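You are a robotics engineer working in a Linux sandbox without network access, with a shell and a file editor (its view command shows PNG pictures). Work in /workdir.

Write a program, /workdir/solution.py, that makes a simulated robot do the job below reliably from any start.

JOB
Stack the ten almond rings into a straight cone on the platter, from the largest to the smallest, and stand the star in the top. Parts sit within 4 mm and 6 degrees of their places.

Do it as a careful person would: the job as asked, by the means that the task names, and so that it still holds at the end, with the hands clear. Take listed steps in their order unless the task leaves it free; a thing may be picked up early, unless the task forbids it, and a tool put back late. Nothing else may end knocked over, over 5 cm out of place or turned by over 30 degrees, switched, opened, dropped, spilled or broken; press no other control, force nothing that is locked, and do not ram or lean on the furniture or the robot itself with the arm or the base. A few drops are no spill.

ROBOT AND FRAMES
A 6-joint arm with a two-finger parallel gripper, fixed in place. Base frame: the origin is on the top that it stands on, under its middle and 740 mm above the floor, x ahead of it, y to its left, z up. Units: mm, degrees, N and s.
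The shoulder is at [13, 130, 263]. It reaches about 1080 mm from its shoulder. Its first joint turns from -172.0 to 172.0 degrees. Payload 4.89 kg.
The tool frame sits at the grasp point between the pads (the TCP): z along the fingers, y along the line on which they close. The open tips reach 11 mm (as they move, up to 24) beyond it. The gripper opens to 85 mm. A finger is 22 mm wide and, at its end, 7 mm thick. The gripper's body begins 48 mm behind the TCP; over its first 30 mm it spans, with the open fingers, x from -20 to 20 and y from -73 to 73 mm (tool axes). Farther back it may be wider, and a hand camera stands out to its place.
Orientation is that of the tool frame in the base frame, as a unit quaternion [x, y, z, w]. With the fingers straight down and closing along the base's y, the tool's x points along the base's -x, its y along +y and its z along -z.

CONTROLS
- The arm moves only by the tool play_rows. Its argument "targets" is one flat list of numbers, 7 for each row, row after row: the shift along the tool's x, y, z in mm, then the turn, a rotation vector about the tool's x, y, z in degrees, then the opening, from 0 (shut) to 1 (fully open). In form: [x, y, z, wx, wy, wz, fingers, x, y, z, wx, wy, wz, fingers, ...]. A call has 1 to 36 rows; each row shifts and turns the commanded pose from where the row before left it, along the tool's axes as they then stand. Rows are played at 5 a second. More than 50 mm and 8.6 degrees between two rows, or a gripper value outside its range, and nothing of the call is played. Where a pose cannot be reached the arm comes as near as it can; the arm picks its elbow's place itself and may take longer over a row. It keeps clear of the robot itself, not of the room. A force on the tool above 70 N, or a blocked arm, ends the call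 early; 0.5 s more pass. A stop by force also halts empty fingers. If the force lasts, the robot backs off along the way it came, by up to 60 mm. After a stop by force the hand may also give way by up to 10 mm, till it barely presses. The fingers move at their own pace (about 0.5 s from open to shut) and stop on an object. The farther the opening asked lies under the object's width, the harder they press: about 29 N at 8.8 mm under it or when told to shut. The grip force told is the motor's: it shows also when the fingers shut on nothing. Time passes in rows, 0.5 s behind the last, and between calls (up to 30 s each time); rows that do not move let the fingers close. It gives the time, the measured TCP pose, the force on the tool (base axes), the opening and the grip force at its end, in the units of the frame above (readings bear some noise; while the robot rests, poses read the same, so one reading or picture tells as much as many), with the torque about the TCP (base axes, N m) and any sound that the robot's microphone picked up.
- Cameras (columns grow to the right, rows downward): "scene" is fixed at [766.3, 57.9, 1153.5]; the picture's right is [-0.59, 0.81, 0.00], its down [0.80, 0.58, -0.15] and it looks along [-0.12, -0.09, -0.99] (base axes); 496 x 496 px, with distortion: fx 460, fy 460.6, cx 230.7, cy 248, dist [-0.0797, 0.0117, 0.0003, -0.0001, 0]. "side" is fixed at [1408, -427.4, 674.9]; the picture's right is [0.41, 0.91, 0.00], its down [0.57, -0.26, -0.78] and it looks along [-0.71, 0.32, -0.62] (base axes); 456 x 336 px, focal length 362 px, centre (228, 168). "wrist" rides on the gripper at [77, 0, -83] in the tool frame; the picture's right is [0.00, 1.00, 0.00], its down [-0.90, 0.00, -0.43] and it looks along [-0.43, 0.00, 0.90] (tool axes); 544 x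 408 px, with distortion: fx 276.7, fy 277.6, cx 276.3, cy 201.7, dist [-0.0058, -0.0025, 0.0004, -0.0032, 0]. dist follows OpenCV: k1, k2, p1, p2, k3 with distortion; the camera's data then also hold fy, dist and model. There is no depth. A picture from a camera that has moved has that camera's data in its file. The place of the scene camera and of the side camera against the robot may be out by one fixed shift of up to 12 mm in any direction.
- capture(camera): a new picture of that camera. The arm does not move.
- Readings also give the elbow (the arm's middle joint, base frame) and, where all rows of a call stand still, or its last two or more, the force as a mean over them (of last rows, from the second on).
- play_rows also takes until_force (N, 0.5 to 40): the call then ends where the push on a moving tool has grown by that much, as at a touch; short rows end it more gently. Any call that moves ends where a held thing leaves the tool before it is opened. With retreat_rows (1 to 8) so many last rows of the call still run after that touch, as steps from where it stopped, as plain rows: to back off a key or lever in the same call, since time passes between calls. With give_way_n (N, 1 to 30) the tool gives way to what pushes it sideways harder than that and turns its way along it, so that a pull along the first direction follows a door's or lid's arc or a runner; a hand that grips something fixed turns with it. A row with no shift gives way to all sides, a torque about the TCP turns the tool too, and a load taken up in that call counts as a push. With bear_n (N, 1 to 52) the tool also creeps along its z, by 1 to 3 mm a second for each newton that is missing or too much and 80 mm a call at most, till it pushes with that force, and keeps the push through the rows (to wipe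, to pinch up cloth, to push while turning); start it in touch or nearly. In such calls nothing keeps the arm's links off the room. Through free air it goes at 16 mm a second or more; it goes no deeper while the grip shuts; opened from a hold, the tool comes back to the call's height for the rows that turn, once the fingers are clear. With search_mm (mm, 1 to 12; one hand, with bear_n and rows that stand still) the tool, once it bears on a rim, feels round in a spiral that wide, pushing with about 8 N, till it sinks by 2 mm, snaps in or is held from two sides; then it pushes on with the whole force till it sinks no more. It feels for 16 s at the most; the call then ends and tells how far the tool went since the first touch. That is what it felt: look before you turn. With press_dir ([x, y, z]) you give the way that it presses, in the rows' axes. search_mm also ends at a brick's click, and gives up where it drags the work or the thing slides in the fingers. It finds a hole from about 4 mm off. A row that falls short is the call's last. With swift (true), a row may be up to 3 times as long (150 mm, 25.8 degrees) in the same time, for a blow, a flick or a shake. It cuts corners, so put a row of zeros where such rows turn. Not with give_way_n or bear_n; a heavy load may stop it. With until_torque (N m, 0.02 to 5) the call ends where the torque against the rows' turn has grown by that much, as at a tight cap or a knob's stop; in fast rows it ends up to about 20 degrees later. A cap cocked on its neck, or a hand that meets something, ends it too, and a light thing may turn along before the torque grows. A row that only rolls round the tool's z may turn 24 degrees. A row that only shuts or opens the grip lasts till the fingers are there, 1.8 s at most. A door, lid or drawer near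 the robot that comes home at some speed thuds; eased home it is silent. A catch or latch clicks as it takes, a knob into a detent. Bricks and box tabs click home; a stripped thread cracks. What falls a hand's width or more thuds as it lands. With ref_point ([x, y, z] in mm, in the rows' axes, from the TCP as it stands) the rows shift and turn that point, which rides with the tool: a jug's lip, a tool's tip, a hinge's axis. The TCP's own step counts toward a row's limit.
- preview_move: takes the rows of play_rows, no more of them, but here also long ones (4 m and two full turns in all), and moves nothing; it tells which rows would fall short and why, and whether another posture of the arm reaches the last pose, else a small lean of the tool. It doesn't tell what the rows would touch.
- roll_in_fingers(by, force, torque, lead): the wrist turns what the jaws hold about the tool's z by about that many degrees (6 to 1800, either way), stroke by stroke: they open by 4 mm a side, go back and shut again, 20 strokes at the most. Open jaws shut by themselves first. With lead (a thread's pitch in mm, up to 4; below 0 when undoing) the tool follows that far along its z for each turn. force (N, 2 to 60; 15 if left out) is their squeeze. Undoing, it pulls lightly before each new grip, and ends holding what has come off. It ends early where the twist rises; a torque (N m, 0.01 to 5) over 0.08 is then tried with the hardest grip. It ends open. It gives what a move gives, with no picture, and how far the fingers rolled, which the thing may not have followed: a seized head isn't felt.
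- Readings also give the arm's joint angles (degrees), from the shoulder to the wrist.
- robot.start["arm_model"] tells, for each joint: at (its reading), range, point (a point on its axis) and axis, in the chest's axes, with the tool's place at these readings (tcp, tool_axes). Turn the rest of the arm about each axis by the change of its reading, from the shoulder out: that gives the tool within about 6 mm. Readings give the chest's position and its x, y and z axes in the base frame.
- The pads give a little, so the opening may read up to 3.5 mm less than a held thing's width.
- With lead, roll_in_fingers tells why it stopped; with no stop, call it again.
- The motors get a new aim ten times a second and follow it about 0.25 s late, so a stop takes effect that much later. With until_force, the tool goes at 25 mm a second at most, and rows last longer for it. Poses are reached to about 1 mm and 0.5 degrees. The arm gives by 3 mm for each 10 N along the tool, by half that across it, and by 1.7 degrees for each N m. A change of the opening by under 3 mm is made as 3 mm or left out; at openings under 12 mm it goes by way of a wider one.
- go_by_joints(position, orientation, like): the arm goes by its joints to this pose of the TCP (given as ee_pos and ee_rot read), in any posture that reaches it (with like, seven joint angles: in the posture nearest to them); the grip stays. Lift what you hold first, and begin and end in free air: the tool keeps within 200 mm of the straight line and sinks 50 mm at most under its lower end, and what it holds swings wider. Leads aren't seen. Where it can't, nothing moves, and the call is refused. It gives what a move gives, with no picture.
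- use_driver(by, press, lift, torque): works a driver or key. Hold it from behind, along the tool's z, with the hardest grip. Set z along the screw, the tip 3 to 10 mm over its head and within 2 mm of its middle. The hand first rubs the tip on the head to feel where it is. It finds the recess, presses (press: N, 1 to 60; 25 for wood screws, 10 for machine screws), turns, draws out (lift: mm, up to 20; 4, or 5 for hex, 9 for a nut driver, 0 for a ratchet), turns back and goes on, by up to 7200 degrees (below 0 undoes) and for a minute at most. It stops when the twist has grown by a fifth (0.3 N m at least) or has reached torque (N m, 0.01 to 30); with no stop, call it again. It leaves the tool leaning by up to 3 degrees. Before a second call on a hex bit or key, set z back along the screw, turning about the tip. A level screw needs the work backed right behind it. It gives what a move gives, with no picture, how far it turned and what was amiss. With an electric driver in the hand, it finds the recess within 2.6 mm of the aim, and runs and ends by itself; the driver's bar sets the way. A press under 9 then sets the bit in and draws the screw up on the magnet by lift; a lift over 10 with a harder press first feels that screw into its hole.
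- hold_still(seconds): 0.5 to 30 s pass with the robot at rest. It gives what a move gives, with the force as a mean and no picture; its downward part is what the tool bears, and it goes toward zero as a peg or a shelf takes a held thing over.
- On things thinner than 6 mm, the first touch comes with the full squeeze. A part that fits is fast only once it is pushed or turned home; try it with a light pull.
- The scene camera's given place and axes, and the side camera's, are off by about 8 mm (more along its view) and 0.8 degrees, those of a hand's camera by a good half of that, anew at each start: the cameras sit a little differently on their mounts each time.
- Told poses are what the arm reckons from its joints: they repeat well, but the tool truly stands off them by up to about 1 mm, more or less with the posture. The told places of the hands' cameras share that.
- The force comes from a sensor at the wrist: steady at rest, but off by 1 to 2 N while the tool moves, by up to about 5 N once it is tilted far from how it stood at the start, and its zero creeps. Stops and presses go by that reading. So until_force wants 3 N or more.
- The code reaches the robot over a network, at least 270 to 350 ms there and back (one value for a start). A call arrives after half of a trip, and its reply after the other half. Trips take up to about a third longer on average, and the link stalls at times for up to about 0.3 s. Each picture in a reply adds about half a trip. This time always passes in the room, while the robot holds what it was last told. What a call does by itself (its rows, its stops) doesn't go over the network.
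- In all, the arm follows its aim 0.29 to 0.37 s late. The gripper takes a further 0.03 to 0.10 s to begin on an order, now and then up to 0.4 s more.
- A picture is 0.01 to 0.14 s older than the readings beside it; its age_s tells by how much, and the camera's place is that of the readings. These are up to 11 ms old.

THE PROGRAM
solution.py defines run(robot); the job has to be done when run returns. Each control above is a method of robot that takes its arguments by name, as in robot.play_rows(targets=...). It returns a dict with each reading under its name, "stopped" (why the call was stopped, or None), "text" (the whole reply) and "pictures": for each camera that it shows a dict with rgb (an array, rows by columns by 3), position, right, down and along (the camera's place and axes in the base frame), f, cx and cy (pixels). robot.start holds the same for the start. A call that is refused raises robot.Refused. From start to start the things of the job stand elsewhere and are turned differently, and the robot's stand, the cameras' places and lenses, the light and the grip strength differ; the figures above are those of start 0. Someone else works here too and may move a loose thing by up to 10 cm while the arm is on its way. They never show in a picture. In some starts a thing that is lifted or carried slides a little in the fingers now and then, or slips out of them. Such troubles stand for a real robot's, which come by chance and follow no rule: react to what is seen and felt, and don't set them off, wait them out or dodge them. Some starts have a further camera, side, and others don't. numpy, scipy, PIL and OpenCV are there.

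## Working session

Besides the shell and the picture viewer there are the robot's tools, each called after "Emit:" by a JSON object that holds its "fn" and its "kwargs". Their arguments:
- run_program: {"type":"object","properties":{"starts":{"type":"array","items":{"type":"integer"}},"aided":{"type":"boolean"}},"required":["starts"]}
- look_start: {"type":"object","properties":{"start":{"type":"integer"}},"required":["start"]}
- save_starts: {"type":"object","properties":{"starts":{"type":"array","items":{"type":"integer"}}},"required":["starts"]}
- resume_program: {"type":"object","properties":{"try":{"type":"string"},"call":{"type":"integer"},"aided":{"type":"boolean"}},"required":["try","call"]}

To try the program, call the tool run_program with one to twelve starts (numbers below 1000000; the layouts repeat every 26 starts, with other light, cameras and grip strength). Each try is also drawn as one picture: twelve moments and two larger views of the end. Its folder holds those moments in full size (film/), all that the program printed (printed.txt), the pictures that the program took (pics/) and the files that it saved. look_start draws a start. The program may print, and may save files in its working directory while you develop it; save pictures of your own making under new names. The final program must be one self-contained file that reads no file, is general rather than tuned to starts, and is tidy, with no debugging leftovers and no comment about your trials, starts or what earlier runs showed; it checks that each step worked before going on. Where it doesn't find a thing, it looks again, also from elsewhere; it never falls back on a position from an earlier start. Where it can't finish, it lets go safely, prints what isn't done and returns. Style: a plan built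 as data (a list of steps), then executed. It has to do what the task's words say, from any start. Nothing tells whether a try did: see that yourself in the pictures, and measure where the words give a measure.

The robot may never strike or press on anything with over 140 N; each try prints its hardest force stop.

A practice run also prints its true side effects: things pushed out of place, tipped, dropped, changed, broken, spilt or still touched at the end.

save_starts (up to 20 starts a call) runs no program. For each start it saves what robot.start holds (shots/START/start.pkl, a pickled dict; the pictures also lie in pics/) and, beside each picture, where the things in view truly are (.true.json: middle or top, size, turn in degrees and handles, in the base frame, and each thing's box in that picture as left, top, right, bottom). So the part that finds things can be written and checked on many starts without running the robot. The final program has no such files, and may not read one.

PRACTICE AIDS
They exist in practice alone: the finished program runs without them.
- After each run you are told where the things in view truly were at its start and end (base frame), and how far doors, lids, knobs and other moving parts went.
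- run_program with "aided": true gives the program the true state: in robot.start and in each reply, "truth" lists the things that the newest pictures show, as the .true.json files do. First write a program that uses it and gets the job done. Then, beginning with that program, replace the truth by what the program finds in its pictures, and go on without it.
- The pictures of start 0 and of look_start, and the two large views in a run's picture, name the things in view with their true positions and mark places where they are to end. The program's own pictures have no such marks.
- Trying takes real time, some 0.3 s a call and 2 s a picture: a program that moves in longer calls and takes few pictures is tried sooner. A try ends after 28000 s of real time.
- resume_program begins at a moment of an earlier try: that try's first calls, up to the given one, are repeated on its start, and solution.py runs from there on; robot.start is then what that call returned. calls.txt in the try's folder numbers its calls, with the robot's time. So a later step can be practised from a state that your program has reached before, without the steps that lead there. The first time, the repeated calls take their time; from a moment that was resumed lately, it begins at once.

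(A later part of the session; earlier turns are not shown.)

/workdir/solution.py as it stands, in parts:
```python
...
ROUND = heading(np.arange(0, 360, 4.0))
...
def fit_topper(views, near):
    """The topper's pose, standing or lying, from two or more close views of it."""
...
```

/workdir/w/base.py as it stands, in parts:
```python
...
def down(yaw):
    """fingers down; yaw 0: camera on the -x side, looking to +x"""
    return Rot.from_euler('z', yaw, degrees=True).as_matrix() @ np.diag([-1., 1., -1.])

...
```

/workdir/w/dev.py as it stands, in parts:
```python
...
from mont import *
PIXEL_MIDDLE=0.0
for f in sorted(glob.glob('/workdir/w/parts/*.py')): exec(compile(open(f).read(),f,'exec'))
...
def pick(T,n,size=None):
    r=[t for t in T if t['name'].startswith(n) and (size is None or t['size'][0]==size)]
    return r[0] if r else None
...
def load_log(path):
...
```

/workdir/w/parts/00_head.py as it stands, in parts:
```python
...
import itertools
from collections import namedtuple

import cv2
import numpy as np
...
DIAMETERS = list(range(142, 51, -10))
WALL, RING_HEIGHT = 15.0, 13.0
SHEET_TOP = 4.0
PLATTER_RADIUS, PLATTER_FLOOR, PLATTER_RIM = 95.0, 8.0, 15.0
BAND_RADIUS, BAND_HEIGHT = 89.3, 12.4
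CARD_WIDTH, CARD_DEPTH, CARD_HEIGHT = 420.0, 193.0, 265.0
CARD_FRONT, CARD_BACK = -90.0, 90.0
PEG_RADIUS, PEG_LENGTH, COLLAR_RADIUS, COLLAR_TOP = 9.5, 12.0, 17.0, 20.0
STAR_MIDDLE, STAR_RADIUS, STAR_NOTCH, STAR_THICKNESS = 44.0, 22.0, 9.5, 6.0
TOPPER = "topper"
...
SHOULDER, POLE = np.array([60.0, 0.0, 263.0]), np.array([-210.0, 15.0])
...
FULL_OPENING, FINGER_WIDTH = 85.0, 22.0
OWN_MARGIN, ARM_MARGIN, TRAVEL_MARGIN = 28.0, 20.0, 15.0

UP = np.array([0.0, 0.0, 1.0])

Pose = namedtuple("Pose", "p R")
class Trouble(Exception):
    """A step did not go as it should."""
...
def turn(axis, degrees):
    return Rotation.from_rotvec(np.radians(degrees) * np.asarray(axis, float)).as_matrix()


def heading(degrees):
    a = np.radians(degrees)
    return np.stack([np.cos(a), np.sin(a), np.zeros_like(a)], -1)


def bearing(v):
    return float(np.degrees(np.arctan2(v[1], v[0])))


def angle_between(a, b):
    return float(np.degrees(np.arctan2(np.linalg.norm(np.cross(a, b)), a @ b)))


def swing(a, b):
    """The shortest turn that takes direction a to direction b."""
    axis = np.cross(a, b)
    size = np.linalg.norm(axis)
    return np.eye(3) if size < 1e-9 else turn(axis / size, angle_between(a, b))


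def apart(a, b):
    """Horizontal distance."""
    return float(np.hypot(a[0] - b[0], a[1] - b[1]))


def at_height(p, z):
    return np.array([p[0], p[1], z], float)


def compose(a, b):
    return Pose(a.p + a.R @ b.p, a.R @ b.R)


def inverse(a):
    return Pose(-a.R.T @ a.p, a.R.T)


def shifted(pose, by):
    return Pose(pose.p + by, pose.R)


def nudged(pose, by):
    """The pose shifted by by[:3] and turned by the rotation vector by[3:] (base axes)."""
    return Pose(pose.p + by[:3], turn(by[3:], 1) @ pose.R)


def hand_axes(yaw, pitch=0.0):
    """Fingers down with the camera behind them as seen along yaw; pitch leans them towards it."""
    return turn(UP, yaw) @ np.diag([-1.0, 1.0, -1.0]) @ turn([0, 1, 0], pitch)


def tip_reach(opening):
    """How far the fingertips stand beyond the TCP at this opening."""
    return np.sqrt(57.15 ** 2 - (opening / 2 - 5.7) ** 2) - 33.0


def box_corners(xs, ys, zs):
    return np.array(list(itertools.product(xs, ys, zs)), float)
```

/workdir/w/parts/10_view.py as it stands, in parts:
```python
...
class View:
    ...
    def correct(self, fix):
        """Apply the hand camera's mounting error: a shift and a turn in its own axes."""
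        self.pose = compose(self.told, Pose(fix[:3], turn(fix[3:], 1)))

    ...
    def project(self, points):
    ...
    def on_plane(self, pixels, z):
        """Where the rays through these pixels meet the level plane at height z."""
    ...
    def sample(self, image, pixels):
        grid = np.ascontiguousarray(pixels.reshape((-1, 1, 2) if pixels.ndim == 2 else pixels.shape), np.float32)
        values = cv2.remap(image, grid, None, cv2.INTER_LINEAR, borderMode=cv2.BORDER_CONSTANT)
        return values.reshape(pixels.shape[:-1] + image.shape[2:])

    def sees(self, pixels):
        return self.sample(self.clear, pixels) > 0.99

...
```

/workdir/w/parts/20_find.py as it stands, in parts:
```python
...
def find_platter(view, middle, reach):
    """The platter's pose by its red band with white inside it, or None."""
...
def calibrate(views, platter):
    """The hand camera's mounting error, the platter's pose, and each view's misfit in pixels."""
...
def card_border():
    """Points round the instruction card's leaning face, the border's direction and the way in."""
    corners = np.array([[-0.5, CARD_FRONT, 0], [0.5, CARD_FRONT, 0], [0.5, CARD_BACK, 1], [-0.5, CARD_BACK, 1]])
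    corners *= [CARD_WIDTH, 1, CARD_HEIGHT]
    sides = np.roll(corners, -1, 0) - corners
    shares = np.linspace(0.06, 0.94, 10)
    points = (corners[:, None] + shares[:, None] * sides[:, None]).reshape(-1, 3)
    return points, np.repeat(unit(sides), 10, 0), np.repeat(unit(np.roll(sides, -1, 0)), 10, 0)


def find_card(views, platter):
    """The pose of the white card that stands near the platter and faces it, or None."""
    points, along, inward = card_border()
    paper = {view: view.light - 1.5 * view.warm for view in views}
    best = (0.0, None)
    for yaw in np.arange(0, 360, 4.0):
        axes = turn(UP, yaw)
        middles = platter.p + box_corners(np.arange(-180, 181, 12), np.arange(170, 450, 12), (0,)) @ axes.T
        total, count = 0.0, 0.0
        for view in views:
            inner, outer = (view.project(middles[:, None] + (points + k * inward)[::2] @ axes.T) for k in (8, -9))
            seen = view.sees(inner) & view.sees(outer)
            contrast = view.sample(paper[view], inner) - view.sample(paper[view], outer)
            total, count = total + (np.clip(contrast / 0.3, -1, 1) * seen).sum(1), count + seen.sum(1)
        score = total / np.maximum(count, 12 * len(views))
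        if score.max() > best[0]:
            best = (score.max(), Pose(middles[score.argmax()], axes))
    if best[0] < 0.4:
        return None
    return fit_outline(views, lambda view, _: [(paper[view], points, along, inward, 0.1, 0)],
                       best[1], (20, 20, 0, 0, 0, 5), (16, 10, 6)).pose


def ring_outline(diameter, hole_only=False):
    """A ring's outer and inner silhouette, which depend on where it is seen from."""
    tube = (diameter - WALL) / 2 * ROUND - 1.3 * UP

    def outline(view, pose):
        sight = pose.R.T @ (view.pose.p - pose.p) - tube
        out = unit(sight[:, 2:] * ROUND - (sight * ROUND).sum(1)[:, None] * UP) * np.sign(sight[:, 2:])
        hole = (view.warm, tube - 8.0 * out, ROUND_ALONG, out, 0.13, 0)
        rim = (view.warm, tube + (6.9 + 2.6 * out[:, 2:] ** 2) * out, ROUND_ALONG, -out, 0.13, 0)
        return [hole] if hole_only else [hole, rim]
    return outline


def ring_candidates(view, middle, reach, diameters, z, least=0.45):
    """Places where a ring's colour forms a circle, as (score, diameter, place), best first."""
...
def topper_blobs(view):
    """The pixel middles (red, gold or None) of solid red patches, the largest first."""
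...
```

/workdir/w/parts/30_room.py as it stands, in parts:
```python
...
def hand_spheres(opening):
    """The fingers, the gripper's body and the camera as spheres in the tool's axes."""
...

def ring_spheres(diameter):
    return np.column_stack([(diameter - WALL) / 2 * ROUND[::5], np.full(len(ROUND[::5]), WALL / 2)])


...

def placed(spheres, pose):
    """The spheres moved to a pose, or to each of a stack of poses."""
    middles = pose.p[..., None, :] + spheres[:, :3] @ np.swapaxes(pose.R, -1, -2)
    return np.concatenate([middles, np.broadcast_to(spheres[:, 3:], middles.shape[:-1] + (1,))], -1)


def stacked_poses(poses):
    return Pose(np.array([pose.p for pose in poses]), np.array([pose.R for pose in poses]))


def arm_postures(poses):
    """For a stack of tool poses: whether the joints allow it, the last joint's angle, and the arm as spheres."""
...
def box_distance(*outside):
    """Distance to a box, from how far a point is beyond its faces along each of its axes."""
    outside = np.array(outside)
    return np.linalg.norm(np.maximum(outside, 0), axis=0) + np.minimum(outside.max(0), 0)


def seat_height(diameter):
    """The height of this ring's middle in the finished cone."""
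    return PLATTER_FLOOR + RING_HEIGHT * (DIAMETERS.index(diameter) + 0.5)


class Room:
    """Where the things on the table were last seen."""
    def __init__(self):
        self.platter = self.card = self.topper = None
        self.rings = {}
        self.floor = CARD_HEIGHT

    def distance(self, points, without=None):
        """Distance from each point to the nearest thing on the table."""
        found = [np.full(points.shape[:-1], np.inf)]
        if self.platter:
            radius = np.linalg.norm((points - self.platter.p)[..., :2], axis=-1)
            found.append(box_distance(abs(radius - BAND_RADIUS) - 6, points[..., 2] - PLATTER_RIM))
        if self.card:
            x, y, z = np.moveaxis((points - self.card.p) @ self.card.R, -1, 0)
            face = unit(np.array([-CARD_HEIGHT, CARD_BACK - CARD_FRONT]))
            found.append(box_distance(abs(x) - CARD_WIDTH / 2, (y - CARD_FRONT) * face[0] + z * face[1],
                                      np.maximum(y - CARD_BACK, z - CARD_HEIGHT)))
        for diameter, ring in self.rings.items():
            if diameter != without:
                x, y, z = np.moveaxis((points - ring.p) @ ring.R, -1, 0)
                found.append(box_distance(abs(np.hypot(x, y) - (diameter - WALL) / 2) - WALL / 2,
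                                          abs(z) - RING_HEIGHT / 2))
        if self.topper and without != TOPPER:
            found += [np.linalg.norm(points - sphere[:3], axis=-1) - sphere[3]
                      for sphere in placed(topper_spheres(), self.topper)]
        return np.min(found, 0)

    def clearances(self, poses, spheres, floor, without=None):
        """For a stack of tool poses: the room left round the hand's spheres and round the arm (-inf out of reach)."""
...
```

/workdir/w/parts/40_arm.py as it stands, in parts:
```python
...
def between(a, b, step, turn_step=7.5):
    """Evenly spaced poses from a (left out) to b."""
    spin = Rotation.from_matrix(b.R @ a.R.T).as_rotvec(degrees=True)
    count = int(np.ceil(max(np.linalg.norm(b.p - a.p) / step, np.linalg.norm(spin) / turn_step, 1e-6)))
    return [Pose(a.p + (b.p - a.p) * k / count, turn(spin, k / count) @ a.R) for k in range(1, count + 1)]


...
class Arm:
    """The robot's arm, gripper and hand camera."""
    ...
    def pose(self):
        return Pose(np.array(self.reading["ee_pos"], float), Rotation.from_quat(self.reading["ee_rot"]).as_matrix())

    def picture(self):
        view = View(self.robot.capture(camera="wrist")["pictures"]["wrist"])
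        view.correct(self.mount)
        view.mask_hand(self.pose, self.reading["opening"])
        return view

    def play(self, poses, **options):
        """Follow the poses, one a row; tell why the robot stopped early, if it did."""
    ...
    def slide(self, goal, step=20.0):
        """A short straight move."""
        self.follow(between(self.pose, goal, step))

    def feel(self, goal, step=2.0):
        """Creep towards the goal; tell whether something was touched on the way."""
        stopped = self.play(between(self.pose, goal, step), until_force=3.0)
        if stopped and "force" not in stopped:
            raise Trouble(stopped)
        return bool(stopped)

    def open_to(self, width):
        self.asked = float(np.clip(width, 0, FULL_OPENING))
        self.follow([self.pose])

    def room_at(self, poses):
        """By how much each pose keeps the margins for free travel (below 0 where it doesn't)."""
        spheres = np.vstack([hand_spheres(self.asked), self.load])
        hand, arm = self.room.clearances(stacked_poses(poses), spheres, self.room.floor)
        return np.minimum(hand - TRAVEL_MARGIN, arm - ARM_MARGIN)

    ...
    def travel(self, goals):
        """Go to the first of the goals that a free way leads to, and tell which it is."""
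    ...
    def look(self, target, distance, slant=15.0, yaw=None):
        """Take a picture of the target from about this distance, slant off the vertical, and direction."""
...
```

View /workdir/w/m1.png

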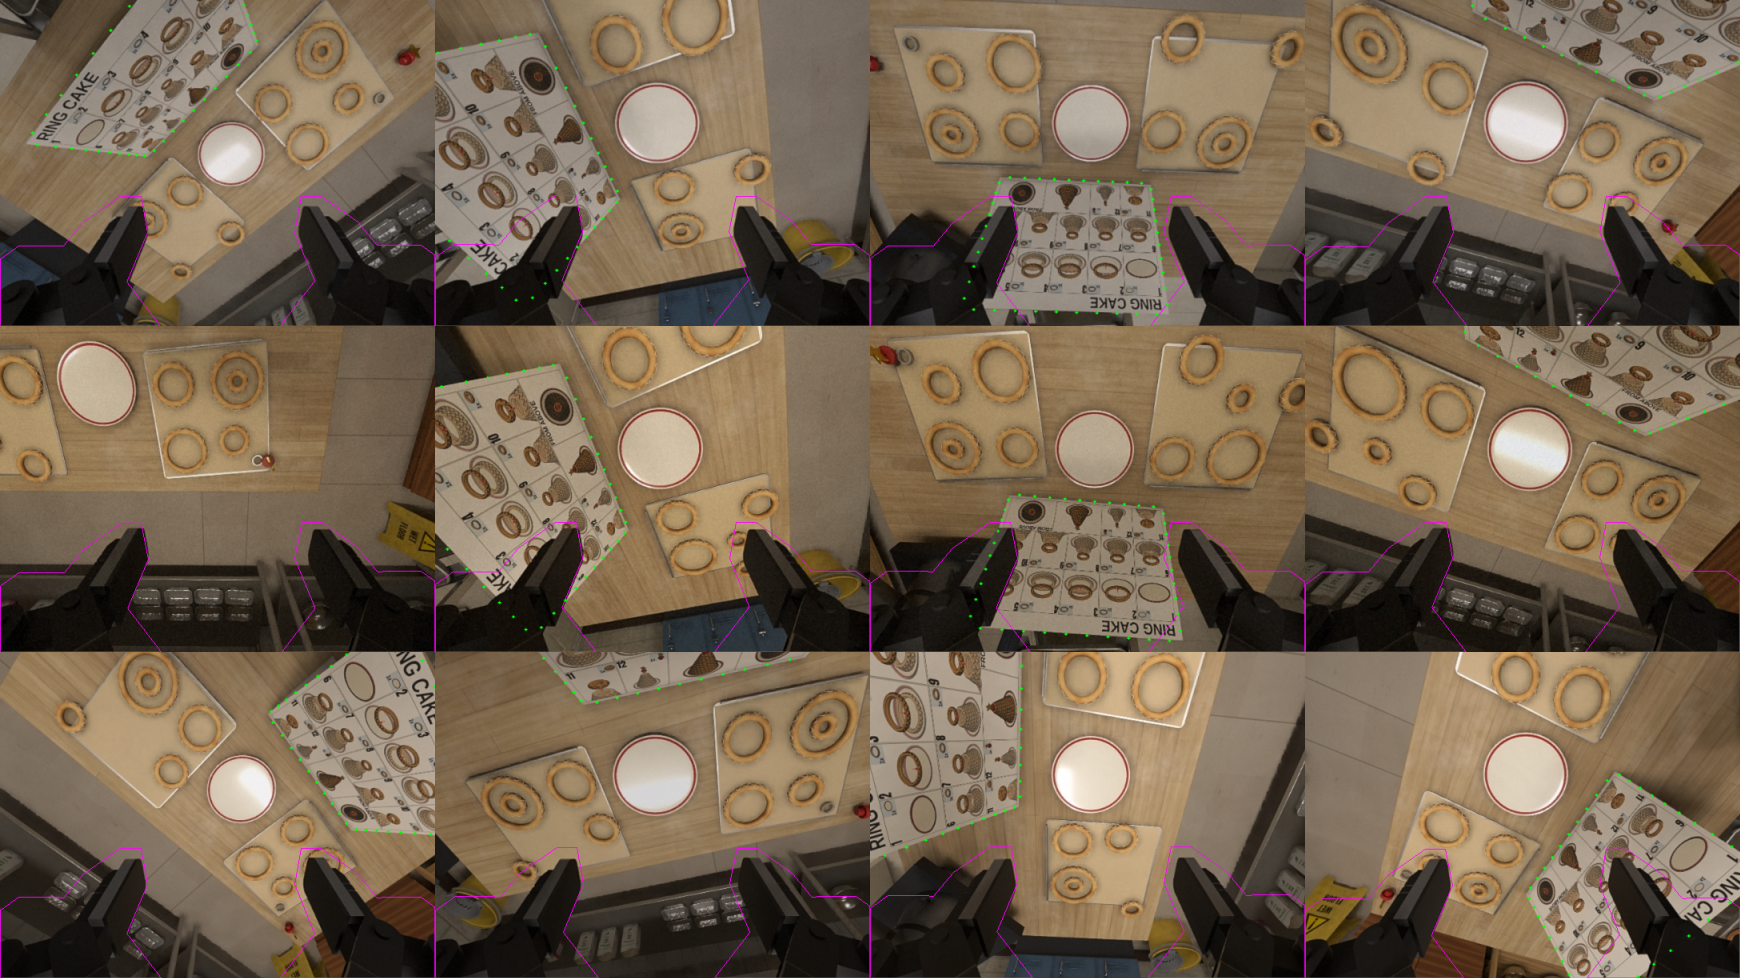

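```bash
cd /workdir; python3 - <<'E'
p='/workdir/w/parts/00_head.py'; s=open(p).read()
s=s.replace('''CARD_WIDTH, CARD_DEPTH, CARD_HEIGHT = 420.0, 193.0, 265.0
CARD_FRONT, CARD_BACK = -90.0, 90.0
''','''CARD_WIDTH, CARD_HEIGHT = 420.0, 265.0
CARD_FRONT, CARD_TOP, CARD_BACK = -96.0, 55.0, 97.0
''')
open(p,'w').write(s)
p='/workdir/w/parts/30_room.py'; s=open(p).read()
s=s.replace("[-CARD_HEIGHT, CARD_BACK - CARD_FRONT]","[-CARD_HEIGHT, CARD_TOP - CARD_FRONT]")
open(p,'w').write(s)
p='/workdir/w/parts/20_find.py'; s=open(p).read()
s=s.replace("[0.5, CARD_BACK, 1], [-0.5, CARD_BACK, 1]","[0.5, CARD_TOP, 1], [-0.5, CARD_TOP, 1]")
a=s.index("def find_card"); b=s.index("def ring_outline")
s=s[:a]+'''def find_card(views, platter):
    """The pose of the white card that stands near the platter and faces it, or None."""
    points, along, inward = card_border()
    paper = {view: cv2.morphologyEx(view.light - 2 * view.warm, cv2.MORPH_CLOSE, np.ones((7, 7))) for view in views}
    guesses = []
    for yaw in np.arange(0, 360, 5.0):
        axes = turn(UP, yaw)
        middles = platter.p + box_corners(np.arange(-195, 196, 15), np.arange(150, 420, 15), (0,)) @ axes.T
        total, count = 0.0, 0.0
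        for view in views:
            inner, outer = (view.project(middles[:, None] + (points + k * inward)[::2] @ axes.T) for k in (14, -14))
            seen = view.sees(inner) & view.sees(outer)
            contrast = view.sample(paper[view], inner) - view.sample(paper[view], outer)
            total, count = total + (np.clip(contrast / 0.4, -1, 1) * seen).sum(1), count + seen.sum(1)
        score = total / np.maximum(count, 8 * len(views))
        guesses.append((score.max(), Pose(middles[score.argmax()], axes)))
    fits = [fit_outline(views, lambda view, _: [(paper[view], points, along, inward, 0.15, 0)], guess,
                        (20, 20, 0, 0, 0, 5), (22, 14, 8, 6))
            for _, guess in sorted(guesses, key=lambda guess: -guess[0])[:4]]
    best = max(fits, key=lambda fit: fit.support)
    return best.pose if best.support > 0.4 else None


'''+s[b:]
open(p,'w').write(s)
E
cat > w/t8.py <<'E'
exec(open('/workdir/w/dev.py').read())
_f=fit_outline
def fit_outline(*a):
    r=_f(*a); SUP.append(round(r.support,2)); return r
for s in (53,56,64):
    SUP=[]
    T,V=load_log(f'runs/008_start{s}/log.pkl'); pl=at_height(pick(T,'red')['centre'],0)
    f=find_platter(V['over'][0],[560,-60],450); hv=V['over']+V['high']
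    fix,P,mis=calibrate(hv,f); SUP=[]
    t0=time.time(); C=find_card(hv,P); L=pick(T,'lea')
    print(s,C and (C.p-at_height(L['centre'],0), bearing(C.R[:,0])-L['yaw']),SUP,time.time()-t0)
    fix,P,mis=calibrate(hv+V['platter'],P)
    for vs in V.values():
        for v in vs: v.correct(fix)
    for v in V['sheet']+hv[:2]:
        t0=time.time(); mid=v.on_plane([272,170],10)[0]; Cn=ring_candidates(v,mid,380,DIAMETERS,10); t1=time.time(); o=[]
        for sc,D,pp in Cn[:16]:
            ft=fit_outline([v],ring_outline(D),Pose(pp,np.eye(3)),(10,10,0,0,0,0),(4,3)); t=pick(T,'alm',D); e=apart(ft.pose.p,t['centre'])
            o.append('%d:%.2f/%.2f/%.1f/%s'%(D,sc,ft.support,ft.seen,'%.1f'%e if e<8 else 'X'))
        print('  ',' '.join(o),'%.1f %.1f'%(t1-t0,time.time()-t1), [int(apart(v.on_plane(b[0],16)[0],pick(T,'star')['centre'])) for b in topper_blobs(v)])
E
python3 w/t8.py
```

```text
53 (array([-0.3 , -0.06,  0.18]), -0.33048804750660565) [0.92, 0.93, 0.92, 0.54] 0.5312509536743164
   52:0.94/0.99/1.0/0.7 132:0.93/0.99/1.0/0.7 102:0.89/0.95/1.0/0.6 82:0.88/0.97/1.0/0.2 92:0.84/0.45/1.0/X 122:0.82/0.95/0.9/0.5 122:0.82/0.34/1.0/X 112:0.80/0.45/1.0/X 72:0.79/0.42/1.0/X 52:0.47/0.28/1.0/X 1.5 0.1 [16]
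   142:0.90/0.94/1.0/0.8 62:0.88/0.91/1.0/0.7 132:0.86/0.32/1.0/X 92:0.85/0.92/1.0/0.3 52:0.83/0.33/1.0/X 112:0.83/0.97/0.7/0.8 102:0.82/0.41/0.8/X 82:0.79/0.37/1.0/X 62:0.71/0.57/1.0/X 72:0.57/0.68/1.0/1.9 122:0.56/0.44/0.6/X 1.5 0.1 [1328]
   52:0.92/0.98/1.0/0.8 132:0.88/0.98/1.0/0.9 102:0.86/1.00/1.0/0.6 82:0.82/0.98/1.0/0.8 122:0.81/1.00/1.0/0.3 122:0.79/0.41/1.0/X 92:0.75/0.41/1.0/X 112:0.75/1.00/1.0/1.0 72:0.74/0.46/1.0/X 112:0.73/0.47/1.0/X 102:0.68/0.47/1.0/X 82:0.63/0.54/1.0/X 92:0.60/0.94/1.0/0.6 142:0.53/0.99/0.5/1.4 132:0.52/0.91/0.5/X 52:0.49/0.86/0.5/X 1.5 0.2 [13]
   102:0.90/0.99/1.0/0.1 122:0.84/0.97/0.7/0.4 92:0.83/0.33/1.0/X 112:0.82/0.45/0.7/X 112:0.77/0.99/1.0/0.6 52:0.72/0.43/1.0/X 102:0.71/0.45/1.0/X 92:0.71/0.92/1.0/1.3 142:0.66/0.94/1.0/0.8 82:0.65/0.49/1.0/X 52:0.61/0.34/1.0/X 52:0.60/0.55/1.0/X 132:0.58/0.54/1.0/X 132:0.54/0.52/0.6/X 62:0.52/0.92/1.0/0.9 1.4 0.2 []
56 (array([-0.02,  0.25, -0.06]), 0.06850024762704265) [1.0, 1.0, 1.0, 0.18] 0.5715625286102295
   132:0.95/0.99/1.0/0.6 52:0.95/0.98/1.0/0.5 102:0.91/0.95/1.0/0.2 82:0.90/0.97/1.0/0.6 122:0.90/0.95/1.0/0.4 122:0.87/0.40/1.0/X 92:0.86/0.39/1.0/X 112:0.85/0.51/1.0/X 72:0.84/0.46/1.0/X 1.5 0.1 [0]
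   142:0.92/1.00/1.0/0.5 62:0.91/0.96/1.0/0.8 112:0.91/0.94/1.0/0.5 52:0.87/0.34/1.0/X 102:0.87/0.37/1.0/X 132:0.85/0.34/1.0/X 72:0.82/0.89/1.0/0.7 62:0.81/0.36/1.0/X 72:0.59/0.49/0.5/X 62:0.51/0.39/0.5/X 52:0.50/0.40/0.6/X 82:0.49/0.72/0.4/X 92:0.48/0.81/0.4/1.0 1.5 0.1 []
   52:0.92/1.00/1.0/0.3 132:0.90/1.00/1.0/0.4 102:0.88/0.99/1.0/0.4 122:0.87/0.99/1.0/0.4 82:0.87/1.00/1.0/0.3 122:0.80/0.42/1.0/X 112:0.79/0.46/1.0/X 92:0.78/0.40/1.0/X 72:0.77/0.46/1.0/X 1.5 0.1 [8, 12]
   102:0.89/0.99/1.0/0.2 92:0.81/0.32/1.0/X 112:0.78/0.99/1.0/0.1 102:0.73/0.57/1.0/X 92:0.71/0.99/1.0/0.8 142:0.67/0.96/1.0/0.7 82:0.66/0.56/1.0/X 52:0.64/0.42/1.0/X 102:0.63/0.45/0.5/X 132:0.62/0.58/1.0/X 92:0.59/0.43/0.5/X 112:0.53/0.67/0.4/X 122:0.53/0.90/0.4/0.1 132:0.51/0.70/0.4/X 52:0.51/0.35/1.0/X 112:0.50/0.33/0.9/X 1.5 0.2 []
64 (array([0.75, 0.02, 0.04]), -0.6755673293554381) [0.99, 0.98, 0.98, 0.98] 0.5419735908508301
   52:0.93/0.93/1.0/0.4 122:0.92/0.92/1.0/0.2 132:0.91/0.94/1.0/0.4 82:0.87/0.90/1.0/0.6 122:0.86/0.38/1.0/X 112:0.85/0.32/1.0/X 102:0.85/0.99/0.7/0.8 92:0.83/0.37/0.9/X 72:0.81/0.41/1.0/X 112:0.63/0.42/0.7/X 1.4 0.1 [17]
   62:0.95/0.98/1.0/0.6 142:0.94/1.00/1.0/0.6 112:0.91/0.98/1.0/0.4 132:0.88/0.38/1.0/X 92:0.88/0.97/1.0/0.6 52:0.87/0.41/1.0/X 102:0.84/0.47/1.0/X 72:0.84/0.94/1.0/0.8 82:0.80/0.43/1.0/X 62:0.78/0.51/1.0/X 1.4 0.1 []
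   62:0.90/0.94/1.0/1.2 142:0.90/0.99/0.9/1.1 112:0.88/1.00/1.0/0.9 92:0.86/0.99/1.0/1.2 52:0.82/0.37/1.0/X 132:0.81/0.43/0.9/X 102:0.77/0.35/1.0/X 102:0.77/0.98/1.0/0.8 122:0.76/1.00/1.0/0.7 82:0.74/0.41/1.0/X 112:0.68/0.52/1.0/X 92:0.68/0.57/1.0/X 1.5 0.1 [16]
   52:0.92/0.94/1.0/0.3 102:0.91/0.94/1.0/0.2 132:0.90/0.97/1.0/0.3 112:0.87/0.96/1.0/1.0 122:0.84/0.98/1.0/0.7 92:0.83/0.98/1.0/1.8 142:0.82/0.94/1.0/1.7 102:0.82/0.50/1.0/X 92:0.82/0.42/1.0/X 122:0.82/0.39/1.0/X 82:0.81/0.97/1.0/1.3 62:0.79/0.96/1.0/1.8 112:0.77/0.52/1.0/X 52:0.76/0.46/1.0/X 82:0.75/0.51/1.0/X 132:0.74/0.48/1.0/X 1.4 0.1 [16]
```

```bash
cd /workdir; cat runs/008_start53/pics/003_wrist.json | head -c 900; echo; df -h . | tail -1; du -sh runs
python3 - <<'E'
p='/workdir/w/parts/30_room.py'; s=open(p).read()
a=s.index("def ring_spheres"); b=s.index("def placed")
s=s[:a]+'''def part_spheres(part):
    """A ring (named by its diameter) or the topper as spheres in its own axes."""
    if part == TOPPER:
        return np.array([[0, 0, PEG_RADIUS, PEG_RADIUS], [0, 0, COLLAR_RADIUS, COLLAR_RADIUS],
                         [0, 0, STAR_MIDDLE, STAR_RADIUS]])
    return np.insert((part - WALL) / 2 * ROUND[::5], 3, WALL / 2, axis=1)


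'''+s[b:]
s=s.replace('''        self.platter = self.card = self.topper = None
        self.rings = {}
''','''        self.platter = self.card = None
        self.parts = {}
''')
a=s.index("        for diameter, ring in self.rings"); b=s.index("        return np.min(found, 0)")
s=s[:a]+'''        for part, pose in self.parts.items():
            if part == without:
                continue
            if part == TOPPER:
                found += [np.linalg.norm(points - sphere[:3], axis=-1) - sphere[3]
                          for sphere in placed(part_spheres(part), pose)]
            else:
                x, y, z = np.moveaxis((points - pose.p) @ pose.R, -1, 0)
                found.append(box_distance(abs(np.hypot(x, y) - (part - WALL) / 2) - WALL / 2, abs(z) - RING_HEIGHT / 2))
'''+s[b:]
s=s.replace('''def seat_height(diameter):
    """The height of this ring's middle in the finished cone."""
    return PLATTER_FLOOR + RING_HEIGHT * (DIAMETERS.index(diameter) + 0.5)
''','''def seat_height(part):
    """The height of a ring's middle, or of the topper's foot, in the finished cone."""
    if part == TOPPER:
        return PLATTER_FLOOR + RING_HEIGHT * len(DIAMETERS) - PEG_LENGTH
    return PLATTER_FLOOR + RING_HEIGHT * (DIAMETERS.index(part) + 0.5)
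''')
open(p,'w').write(s)
E
cat > w/parts/50_grasp.py <<'E'

# ---------------------------------------------------------------- ways to hold the parts

Grasp = namedtuple("Grasp", "hand width opening cost")


def pads_on(spot, axes, width, depth):
    """The hand's pose that puts the pads on a spot, with the fingers' lowest corner depth below it."""
    sine, cosine = abs(axes[2, 0]), max(abs(axes[2, 2]), 0.3)
    across = min(FINGER_WIDTH / 2, depth / max(2 * sine, 1e-6))
    on_pad = [-np.sign(axes[2, 0]) * (FINGER_WIDTH / 2 - across), 0, tip_reach(width) - (depth - across * sine) / cosine]
    return Pose(spot - axes @ on_pad, axes)


def ring_grasps(diameter):
    """Holds on a ring's wall, or across a small ring, in the ring's axes; leaning ones reach farther."""
    sides = [-1, 1] * (diameter >= 72) + [0] * (diameter <= 72)
    grasps = []
    for yaw, lean, side in itertools.product(range(0, 360, 15), (0, -10, 10, -20, 20, -28, 28, -36, 36), sides):
        axes = hand_axes(yaw, lean)
        width = WALL if side else diameter
        hand = pads_on(side * (diameter - WALL) / 2 * axes[:, 1], axes, width, 4.2)
        grasps.append(Grasp(hand, width, width + 13, 0.25 * abs(lean) + 2 * abs(side)))
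    return grasps


def topper_grasps():
    """Holds on the topper's collar, in its axes, with the fingers to either side of the star."""
    grasps = []
    for yaw, lean in itertools.product(range(0, 360, 10), (0, *range(-70, -10, 10), *range(20, 80, 10))):
        axes = hand_axes(yaw, lean)
        edgewise = abs(axes[0, 1])
        if lean == 0 and edgewise > 0.55 or 0 < abs(lean) < 40 and edgewise > 0.55:
            continue
        hand = pads_on((PEG_LENGTH + COLLAR_TOP) / 2 * UP, axes, 2 * COLLAR_RADIUS, 3.5 + abs(lean) / 15)
        grasps.append(Grasp(hand, 2 * COLLAR_RADIUS, 52.0, 0.15 * abs(lean)))
    return grasps
E
cat > w/parts/60_job.py <<'E'

# ---------------------------------------------------------------- the job

def outline_of(part):
    return topper_outline if part == TOPPER else ring_outline(part)


def tilt_of(pose):
    return angle_between(pose.R[:, 2], UP)


def raised(pose, by):
    return shifted(pose, by * UP)


class Job:
    """The steps of the job, and what is known while they run."""

    def __init__(self, robot):
        self.room = Room()
        self.arm = Arm(robot, self.room)
        self.done = []
        self.held = None
        self.blocked = []
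        self.pinch = {}

    # -------- getting to know the table

    def rise(self):
        pose = self.arm.pose
        self.arm.slide(Pose(at_height(pose.p, max(pose.p[2], CARD_HEIGHT + 135)), pose.R), 45.0)

    def find_platter(self):
        places = [self.room.platter.p] if self.room.platter else []
        for place in places + [SHOULDER * [1, 1, 0] + reach * heading(way) for reach, way in TABLE_PLACES]:
            platter = find_platter(self.arm.look(place, 600, 10, bearing(place - SHOULDER)), place, 450)
            if platter:
                self.room.platter = platter
                return
        raise Trouble("the platter is not to be seen")

    def calibrate(self, sights):
        """Find the hand camera's mounting error from views of the platter: (direction, distance, slant)."""
        platter = self.room.platter
        views = [self.arm.look(platter.p, distance, slant, bearing(platter.p - SHOULDER) + yaw)
                 for yaw, distance, slant in sights]
        mount, platter, misfits = calibrate(views, platter)
        dbg("cal", mount, platter.p, misfits)  # DBG
        if misfits.max() > 0.6:
            self.find_platter()
            raise Trouble("the views of the platter disagree")
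        self.arm.mount, self.room.platter = mount, platter
        return views

    def find_card(self):
        views = self.calibrate([(-120, 560, 15), (-50, 520, 20), (20, 600, 5), (80, 520, 15), (140, 560, 15)])
        self.room.card = find_card(views, self.room.platter)
        if not self.room.card:
            raise Trouble("the card is not to be seen")
        self.room.floor = 32.0

    def search_places(self):
        """Places round the platter to look at, first those to either side as seen from the card."""
        along = bearing(self.room.card.R[:, 0])
        ways = ((370, 0), (370, 180), (0, 0), (640, 0), (640, 180), (400, -50), (400, -130), (400, 50), (400, 130))
        return [self.room.platter.p + reach * heading(along + way) for reach, way in ways]

    def scan(self, place, distance=480.0, reach=380.0):
        """Look at a place and note the loose parts round it."""
        view = self.arm.look(at_height(place, 0), distance, 10, bearing(place - SHOULDER))
        self.note_rings(view, place, reach)
        for red, _ in topper_blobs(view)[::-1]:
            collar = view.on_plane(red, COLLAR_RADIUS)[0]
            if TOPPER not in self.done and apart(collar, place) < reach:
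                self.room.parts[TOPPER] = Pose(at_height(collar, 0), np.eye(3))

    def note_rings(self, view, place, reach):
        loose = [diameter for diameter in DIAMETERS if diameter not in self.done]
        best = {}
        for _, diameter, middle in ring_candidates(view, place, reach, loose, RING_REST)[:25] if loose else []:
            fit = fit_outline([view], ring_outline(diameter), Pose(middle, np.eye(3)), (10, 10, 0, 0, 0, 0), (4, 3))
            if fit.support > 0.7 and fit.support * fit.seen > best.get(diameter, 0.5):
                best[diameter], self.room.parts[diameter] = fit.support * fit.seen, fit.pose

    def map_table(self):
        for place in self.search_places()[:2]:
            self.scan(place)
        dbg("map", list(self.room.parts))  # DBG

    def seek(self, part):
        """Look for a part: round the place where it was last seen, then all over the table."""
        last = self.room.parts.pop(part, None)
        for place in ([last.p] if last else []) + self.search_places():
            with suppress(Trouble):
                self.scan(place, 400.0)
            if part in self.room.parts:
                return
        raise Trouble("it is not to be seen")

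    def measure(self, part):
        """Close views of a loose part; they give its pose."""
        for _ in range(3):
            if part in self.room.parts:
                guess = self.room.parts[part]
                if part == TOPPER:
                    views = self.look_round(guess.p + 22 * UP, 175, 30, (0, 70, 140))
                    fit = fit_topper(views, guess.p + COLLAR_RADIUS * UP)
                else:
                    views = [self.arm.look(guess.p, 250, 15)]
                    self.note_rings(views[0], guess.p, 160)
                    fit = fit_outline(views, ring_outline(part), self.room.parts[part], RING_SLACK, (6, 4, 2.5))
                dbg("meas", part, fit)  # DBG
                if fit.support > SURE[part == TOPPER] and fit.seen > 0.5:
                    self.room.parts[part] = fit.pose
                    return views
            self.seek(part)
        raise Trouble("it could not be measured")

    def look_round(self, target, distance, slant, turns):
        """Views of the target from several directions, starting on the side that the wrist is turned to."""
        out = bearing(target - SHOULDER)
        way = 1 if arm_postures(stacked_poses([self.arm.pose]))[1][0] > 0 else -1
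        return [self.arm.look(target, distance, slant, out + way * (by - np.mean(turns))) for by in turns]

    def track_platter(self, view):
        """Update the platter's place from a view of it; the cone stands on it."""
        fit = fit_outline([view], band_outline, self.room.platter, (10, 10, 0, 0, 0, 0), (8, 4, 3))
        dbg("plat", fit)  # DBG
        if fit.support < 0.6 or fit.seen < 0.25:
            self.find_platter()
            raise Trouble("the platter is not where it was")
        for part in self.done:
            self.room.parts[part] = shifted(self.room.parts[part], fit.pose.p - self.room.platter.p)
        self.room.platter = fit.pose

    # -------- taking and placing

    def seat(self, part):
        """Where the part belongs: a ring over the platter's middle, the topper over the top ring's."""
        below = self.room.parts[DIAMETERS[-1]] if part == TOPPER else self.room.platter
        return at_height(below.p, seat_height(part))

    def placings(self, part, in_hand, opening):
        """The hand's poses that seat a part held so, as turned least from the present one."""
        hands = [compose(Pose(self.seat(part), turn(UP, yaw)), inverse(in_hand)) for yaw in range(0, 360, 15)]
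        hand, arm = self.room.clearances(stacked_poses(hands), hand_spheres(opening), 0.0, part)
        free = (hand > (-5 if part == TOPPER else -1.5)) & (arm > ARM_MARGIN) & (self.arm.room_at([staging(h) for h in hands]) > 0)
        roll = arm_postures(stacked_poses([self.arm.pose] + hands))[1]
        return [hands[k] for k in np.argsort(abs(roll[1:] - roll[0]) + 0.5 * abs(roll[1:])) if free[k]]

    def ranked_grasps(self, part):
        """The holds on a part that the arm reaches with room for the fingers, the best first."""
        pose = self.room.parts[part]
        grasps = topper_grasps() if part == TOPPER else ring_grasps(part)
        hands = stacked_poses([compose(pose, grasp.hand) for grasp in grasps])
        costs = np.array([grasp.cost for grasp in grasps])
        for opening in {grasp.opening for grasp in grasps}:
            which = np.array([grasp.opening == opening for grasp in grasps])
            for lift in (0, 8, HOVER):
                poses = Pose(hands.p[which] + lift * UP, hands.R[which])
                hand, arm = self.room.clearances(poses, hand_spheres(opening), -8.0, part)
                costs[which] += (np.where((hand > 1) & (arm > ARM_MARGIN), 0, np.inf)
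                                 + np.clip(10 - hand, 0, 10) + 0.05 * np.clip(70 - arm, 0, 70))
        roll = arm_postures(hands)[1]
        costs += 0.015 * abs(roll - arm_postures(stacked_poses([self.arm.pose]))[1]) + 0.01 * abs(roll)
        if part != TOPPER:
            outward = (hands.p - pose.p) * [1, 1, 0] / ((part - WALL) / 2)
            costs += 10 * np.clip(outward @ self.room.card.R[:, 1] + 0.2, 0, 1)
        for failed in self.blocked:
            alike = (np.linalg.norm(hands.p - failed.p, axis=1) < 35) & (abs(hands.R[..., 1] @ failed.R[:, 1]) > 0.85)
            costs += 15 * alike
        return [grasps[k] for k in np.argsort(costs) if np.isfinite(costs[k])]

    def pick(self, part, views):
        """Grip the part and lift it; the views that measured it are checked from just above it."""
        arm, pose = self.arm, self.room.parts[part]
        usable = (g for g in self.ranked_grasps(part) if self.placings(part, inverse(g.hand), g.opening))
        grasps = list(itertools.islice(usable, 6))
        if not grasps:
            raise Trouble("there is no way to grip it")
        arm.open_to(grasps[0].opening)
        grasps = [g for g in grasps if g.opening == grasps[0].opening]
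        grasp = grasps[arm.travel([raised(compose(pose, g.hand), HOVER) for g in grasps])]
        if views:
            view = arm.picture()
            slack = TOPPER_SLACK if part == TOPPER else RING_SLACK
            still = fit_outline([view], outline_of(part), pose, np.zeros(6) + 0.01, (3,))
            fit = fit_outline(views + [view], outline_of(part), pose, slack, (4, 2.5, 2))
            dbg("hover", still, fit)  # DBG
            if still.support < 0.25:
                raise Trouble("it has been moved")
            pose = self.room.parts[part] = fit.pose
        hand = compose(pose, grasp.hand)
        dbg("grasp", hand.p, round(angle_between(hand.R[:, 2], -UP)), grasp.width)  # DBG
        arm.slide(raised(hand, HOVER - 12))
        if arm.lower(hand) > 2.0:
            self.blocked.append(hand)
            raise Trouble("a finger came down on something")
        self.grip(part, grasp)
        self.held = Held(part, compose(inverse(arm.pose), pose), grasp)
        del self.room.parts[part]
        arm.load = placed(part_spheres(part), self.held.pose)
        arm.slide(raised(arm.pose, HOVER + 10), 12.0)

    def grip(self, part, grasp):
        """Close the fingers, a little tighter or looser each time, till the squeeze is firm but gentle."""
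        kind = grasp.width == WALL, part == TOPPER
        pinch = self.pinch.get(kind, 1.5)
        for _ in range(6):
            self.arm.open_to(grasp.width - pinch)
            force = self.arm.reading["grasp_force"]
            dbg("grip", round(pinch, 1), self.arm.reading["opening"], force)  # DBG
            if SQUEEZE[0] < force < SQUEEZE[1] or part == TOPPER and force > SQUEEZE[0]:
                self.pinch[kind] = pinch + (np.mean(SQUEEZE) - force) / 8
                return
            self.arm.open_to(grasp.opening)
            pinch += np.clip((np.mean(SQUEEZE) - force) / 4.5, -2, 1.8)
        self.arm.open_to(grasp.opening)
        raise Trouble("the fingers found nothing")

    def measure_in_hand(self, view):
        part, expected = self.held.part, compose(self.arm.pose, self.held.pose)
        slack = TOPPER_SLACK if part == TOPPER else RING_SLACK
        fit = fit_outline([view], outline_of(part), expected, slack, (6, 4, 2.5, 2))
        dbg("inhand", expected, fit)  # DBG
        if self.arm.reading["grasp_force"] < 3:
            raise Trouble("it is no longer in the fingers")
        if fit.support > SURE[part == TOPPER]:
            self.held = self.held._replace(pose=compose(inverse(self.arm.pose), fit.pose))

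    def place(self):
        """Carry the held part to the cone, measure it in the fingers, and set it down."""
        arm, part, opening = self.arm, self.held.part, self.held.grasp.opening
        hands = self.placings(part, self.held.pose, opening)
        hand = hands[arm.travel([staging(hand) for hand in hands])]
        axes = compose(hand, self.held.pose).R
        view = arm.picture()
        self.measure_in_hand(view)
        self.track_platter(view)
        axes = swing(hand.R @ self.held.pose.R[:, 2], UP) @ hand.R @ self.held.pose.R
        hand = compose(Pose(self.seat(part), axes), inverse(self.held.pose))
        arm.slide(raised(hand, 30), 15.0)
        arm.slide(raised(hand, 16 if part == TOPPER else 8), 8.0)
        short = arm.lower(raised(hand, -2.5)) - 2.5
        dbg("down", round(short, 1), arm.reading["force"], compose(arm.pose, self.held.pose))  # DBG
        self.release()

    def release(self):
        arm = self.arm
        self.room.parts[self.held.part] = compose(arm.pose, self.held.pose)
        opening, self.held, arm.load = self.held.grasp.opening, None, np.zeros((0, 4))
        arm.open_to(opening)
        arm.slide(raised(arm.pose, 75), 15.0)

    def check_ring(self, diameter):
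        """Look down the cone's axis at the top ring's hole; tell how far it is off the platter's middle."""
        view = self.arm.look(self.room.platter.p, 270 + seat_height(diameter) / 2, 0)
        self.track_platter(view)
        guess = Pose(self.seat(diameter), np.eye(3))
        fit = fit_outline([view], ring_outline(diameter, hole_only=True), guess, (10, 10, 0, 0, 0, 0), (8, 4, 2.5))
        dbg("check", fit, round(apart(fit.pose.p, guess.p), 1))  # DBG
        if fit.support < 0.6:
            raise Trouble("the ring is not on the cone")
        self.room.parts[diameter] = fit.pose
        return apart(fit.pose.p, guess.p)

    def stack(self, diameter):
        self.pick(diameter, self.measure(diameter))
        self.place()
        for _ in range(3):
            if self.check_ring(diameter) < 2.2:
                break
            self.pick(diameter, [])
            self.place()
        self.done.append(diameter)

    def crown(self):
        self.pick(TOPPER, self.measure(TOPPER))
        self.place()
        self.done.append(TOPPER)

    def retire(self):
        self.arm.slide(raised(self.arm.pose, 100), 40.0)

    def recover(self):
        """After a trouble: note where a held part went, and lift the empty hand clear."""
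        arm = self.arm
        if self.held:
            self.release()
        else:
            with suppress(Trouble):
                arm.slide(raised(arm.pose, max(0, 110 - arm.pose.p[2])), 15.0)


def staging(hand):
    """Where the hand waits by the cone: above its place, with the camera over the cone."""
    return shifted(hand, 60 * UP - 55 * hand.R[:, 0] * [1, 1, 0])


Held = namedtuple("Held", "part pose grasp")
Step = namedtuple("Step", "text action arguments")


def make_plan(job):
    return [
        Step("lift the hand above the table", job.rise, ()),
        Step("find the platter", job.find_platter, ()),
        Step("find the card", job.find_card, ()),
        Step("calibrate the hand camera", job.calibrate, (CLOSE_SIGHTS,)),
        Step("find the loose parts", job.map_table, ()),
        *[Step(f"stack the {diameter} mm ring", job.stack, (diameter,)) for diameter in DIAMETERS],
        Step("stand the star in the top", job.crown, ()),
        Step("take the hand clear", job.retire, ()),
    ]


def run(robot):
    job = Job(robot)
    plan = make_plan(job)
    for number, step in enumerate(plan):
        for _ in range(ATTEMPTS):
            try:
                step.action(*step.arguments)
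                break
            except (Trouble, robot.Refused) as trouble:
                print(f"{step.text}: {trouble}")
                job.recover()
        else:
            print("Not done: " + "; ".join(step.text for step in plan[number:]))
            return
    print("The cone is stacked and the star stands in its top.")
E
python3 - <<'E'
p='/workdir/w/parts/00_head.py'; s=open(p).read()
s=s.replace("from collections import namedtuple\n","from collections import namedtuple\nfrom contextlib import suppress\n")
s=s.replace("SHEET_TOP = 4.0\n","RING_REST = 10.5\n")
s=s.replace('''
UP = np.array''','''
# The way of working.
TABLE_PLACES = ((500, 0), (550, -50), (550, 50), (850, 0))
CLOSE_SIGHTS = ((130, 240, 15), (70, 330, 35), (20, 420, 0), (-20, 220, 10), (-70, 300, 35), (-130, 280, 5))
RING_SLACK, TOPPER_SLACK = (6, 6, 2, 2, 2, 0), (4, 4, 4, 6, 6, 6)
SURE = (0.6, 0.45)
SQUEEZE = (9.5, 15.5)
HOVER = 48.0
ATTEMPTS = 6

UP = np.array''',1)
open(p,'w').write(s)
p='/workdir/w/parts/40_arm.py'; s=open(p).read()
a=s.index("    def feel("); b=s.index("    def open_to")
s=s[:a]+'''    def lower(self, goal):
        """Creep down to the goal or onto what is in the way; tell how far above the goal that is."""
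        touch = np.inf
        for _ in range(4):
            stopped = self.play(between(self.pose, goal, 2.0), until_force=3.0)
            dbg("low", self.pose.p - goal.p, self.reading["force"], stopped and stopped[-40:])  # DBG
            if stopped and "force" not in stopped:
                raise Trouble(stopped)
            short = self.pose.p[2] - goal.p[2]
            if not stopped or short < 5 or touch - short < 1.5:
                break
            touch = short
            self.slide(raised(self.pose, 4))
        return short

'''+s[b:]
open(p,'w').write(s)
p='/workdir/w/parts/60_job.py'; s=open(p).read()
s=s.replace('''def raised(pose, by):
    return shifted(pose, by * UP)


''','')
open(p,'w').write(s)
p='/workdir/w/parts/00_head.py'; s=open(p).read()
s=s.replace('''def nudged(''','''def raised(pose, by):
    return shifted(pose, by * UP)


def nudged(''')
open(p,'w').write(s)
E
cat > w/harness.py <<'E'

import pickle as _pickle, traceback as _tb, time as _time
LOG = {'calls': [], 'dbg': []}
def _fmt(a):
    if isinstance(a, Fit): return '<%s s%.2f v%.2f>' % (_fmt(a.pose), a.support, a.seen)
    if isinstance(a, Pose): return '%s t%.1f' % (_fmt(a.p), angle_between(a.R[:, 2], UP))
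    if isinstance(a, (np.ndarray, list)) and len(a) and not isinstance(a[0], str) and 'topper' not in list(map(str, a)): return '[' + ' '.join('%.1f' % x if abs(x) >= 1 else '%.2f' % x for x in a) + ']'
    return str(a)
def dbg(*a):
    LOG['dbg'].append((len(LOG['calls']), ' '.join(_fmt(x) for x in a), [tuple(x) if isinstance(x, Pose) else (tuple(x.pose) if isinstance(x, Fit) and x.pose else None) for x in a]))
_print = print
def print(*a):
    dbg('PRINT', *a); _print(len(LOG['calls']), *a)
class _Spy:
    def __init__(s, robot): s._r = robot; s.start = robot.start; s.Refused = robot.Refused
    def __getattr__(s, name):
        def call(**k):
            r = getattr(s._r, name)(**k)
            LOG['calls'].append((name, k, {x: y for x, y in r.items() if x != 'pictures'}))
            return r
        return call
_run = run
def run(robot):
    LOG['start'] = {x: y for x, y in robot.start.items() if x != 'pictures'}
    try:
        (globals().get('dev_run') or _run)(_Spy(robot))
    except Exception:
        print(_tb.format_exc()[-900:])
    finally:
        _pickle.dump(LOG, open('log.pkl', 'wb'))
        open('dbg.txt', 'w').write('\n'.join('%d %s' % d[:2] for d in LOG['dbg']) + '\n')
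E
cat > w/build.sh <<'E'
#!/bin/bash
cd /workdir
if [ "$1" = final ]; then cat w/parts/*.py | grep -v '# DBG$' > solution.py; else cat w/parts/*.py w/harness.py $1 > solution.py; fi
python3 -m py_compile solution.py && wc -l solution.py
E
chmod +x w/build.sh; w/build.sh; sed -i 's/^PIXEL_MIDDLE=0.0/def dbg(*a): pass/' w/dev.py
```

```text
{"position": [452.7, -60.6, 610.3], "right": [-0.0018, 1.0, 0.0014], "down": [0.9433, 0.0012, 0.3318], "along": [0.3318, 0.0019, -0.9433], "f": 276.7, "cx": 276.3, "cy": 201.7, "fy": 277.6, "dist": [-0.0058, -0.0025, 0.0004, -0.0032, 0], "model": "radial", "age_s": 0.096}
/dev/vda        252G  1.7G   80G   2% /
159M	runs
1159 solution.py
```

Emit:
{"fn": "run_program", "kwargs": {"starts": [52], "aided": true}}

```text
start 52: the program ran to its end; ended at 95 s after 47 calls; force stops 0; side effects: none; picture: runs/009_start52/film.png
truly, at the start (base frame, mm): red rimmed platter middle [534.0, -135.0, 7.0], turned 142.0 degrees; almond ring middle [760.0, -407.0, 10.0], turned 135.0 degrees; almond ring middle [257.0, 80.0, 10.0], turned 174.0 degrees; almond ring middle [477.0, 95.0, 10.0], turned -149.0 degrees; almond ring middle [642.0, -303.0, 10.0], turned -114.0 degrees; almond ring middle [369.0, -30.0, 10.0], turned -75.0 degrees; almond ring middle [793.0, -117.0, 10.0], turned 167.0 degrees; almond ring middle [366.0, 174.0, 10.0], turned -1.0 degrees; almond ring middle [970.0, -298.0, 10.0], turned 92.0 degrees; almond ring middle [760.0, -407.0, 10.0], turned 71.0 degrees; almond ring middle [257.0, 80.0, 10.0], turned 110.0 degrees; star topper middle [470.0, 237.0, 33.0], turned 132.0 degrees; lined cookie sheet middle [764.0, -304.0, 7.0], turned 135.0 degrees; leaflet middle [368.0, -348.0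, 133.0], turned 133.0 degrees; lined cookie sheet middle [361.0, 86.0, 7.0], turned 137.0 degrees
truly, at the end (base frame, mm): red rimmed platter middle [534.0, -135.0, 7.0], turned 142.0 degrees; almond ring middle [760.0, -407.0, 10.0], turned 135.0 degrees; almond ring middle [257.0, 80.0, 10.0], turned 174.0 degrees; almond ring middle [477.0, 95.0, 10.0], turned -149.0 degrees; almond ring middle [642.0, -303.0, 10.0], turned -114.0 degrees; almond ring middle [369.0, -30.0, 10.0], turned -75.0 degrees; almond ring middle [793.0, -117.0, 10.0], turned 167.0 degrees; almond ring middle [366.0, 174.0, 10.0], turned -1.0 degrees; almond ring middle [970.0, -298.0, 10.0], turned 92.0 degrees; almond ring middle [760.0, -407.0, 10.0], turned 71.0 degrees; almond ring middle [257.0, 80.0, 10.0], turned 110.0 degrees; star topper middle [470.0, 237.0, 33.0], turned 132.0 degrees; lined cookie sheet middle [764.0, -304.0, 7.0], turned 135.0 degrees; leaflet middle [368.0, -348.0, 133.0], turned 133.0 degrees
31 stack the 142 mm ring: there is no way to grip it
34 stack the 142 mm ring: there is no way to grip it
37 stack the 142 mm ring: there is no way to grip it
40 stack the 142 mm ring: there is no way to grip it
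43 stack the 142 mm ring: there is no way to grip it
46 stack the 142 mm ring: there is no way to grip it
47 Not done: stack the 142 mm ring; stack the 132 mm ring; stack the 122 mm ring; stack the 112 mm ring; stack the 102 mm ring; stack the 92 mm ring; stack the 82 mm ring; stack the 72 mm ring; stack the 62 mm ring; stack the 52 mm ring; stand the star in the top; take the hand clear
```

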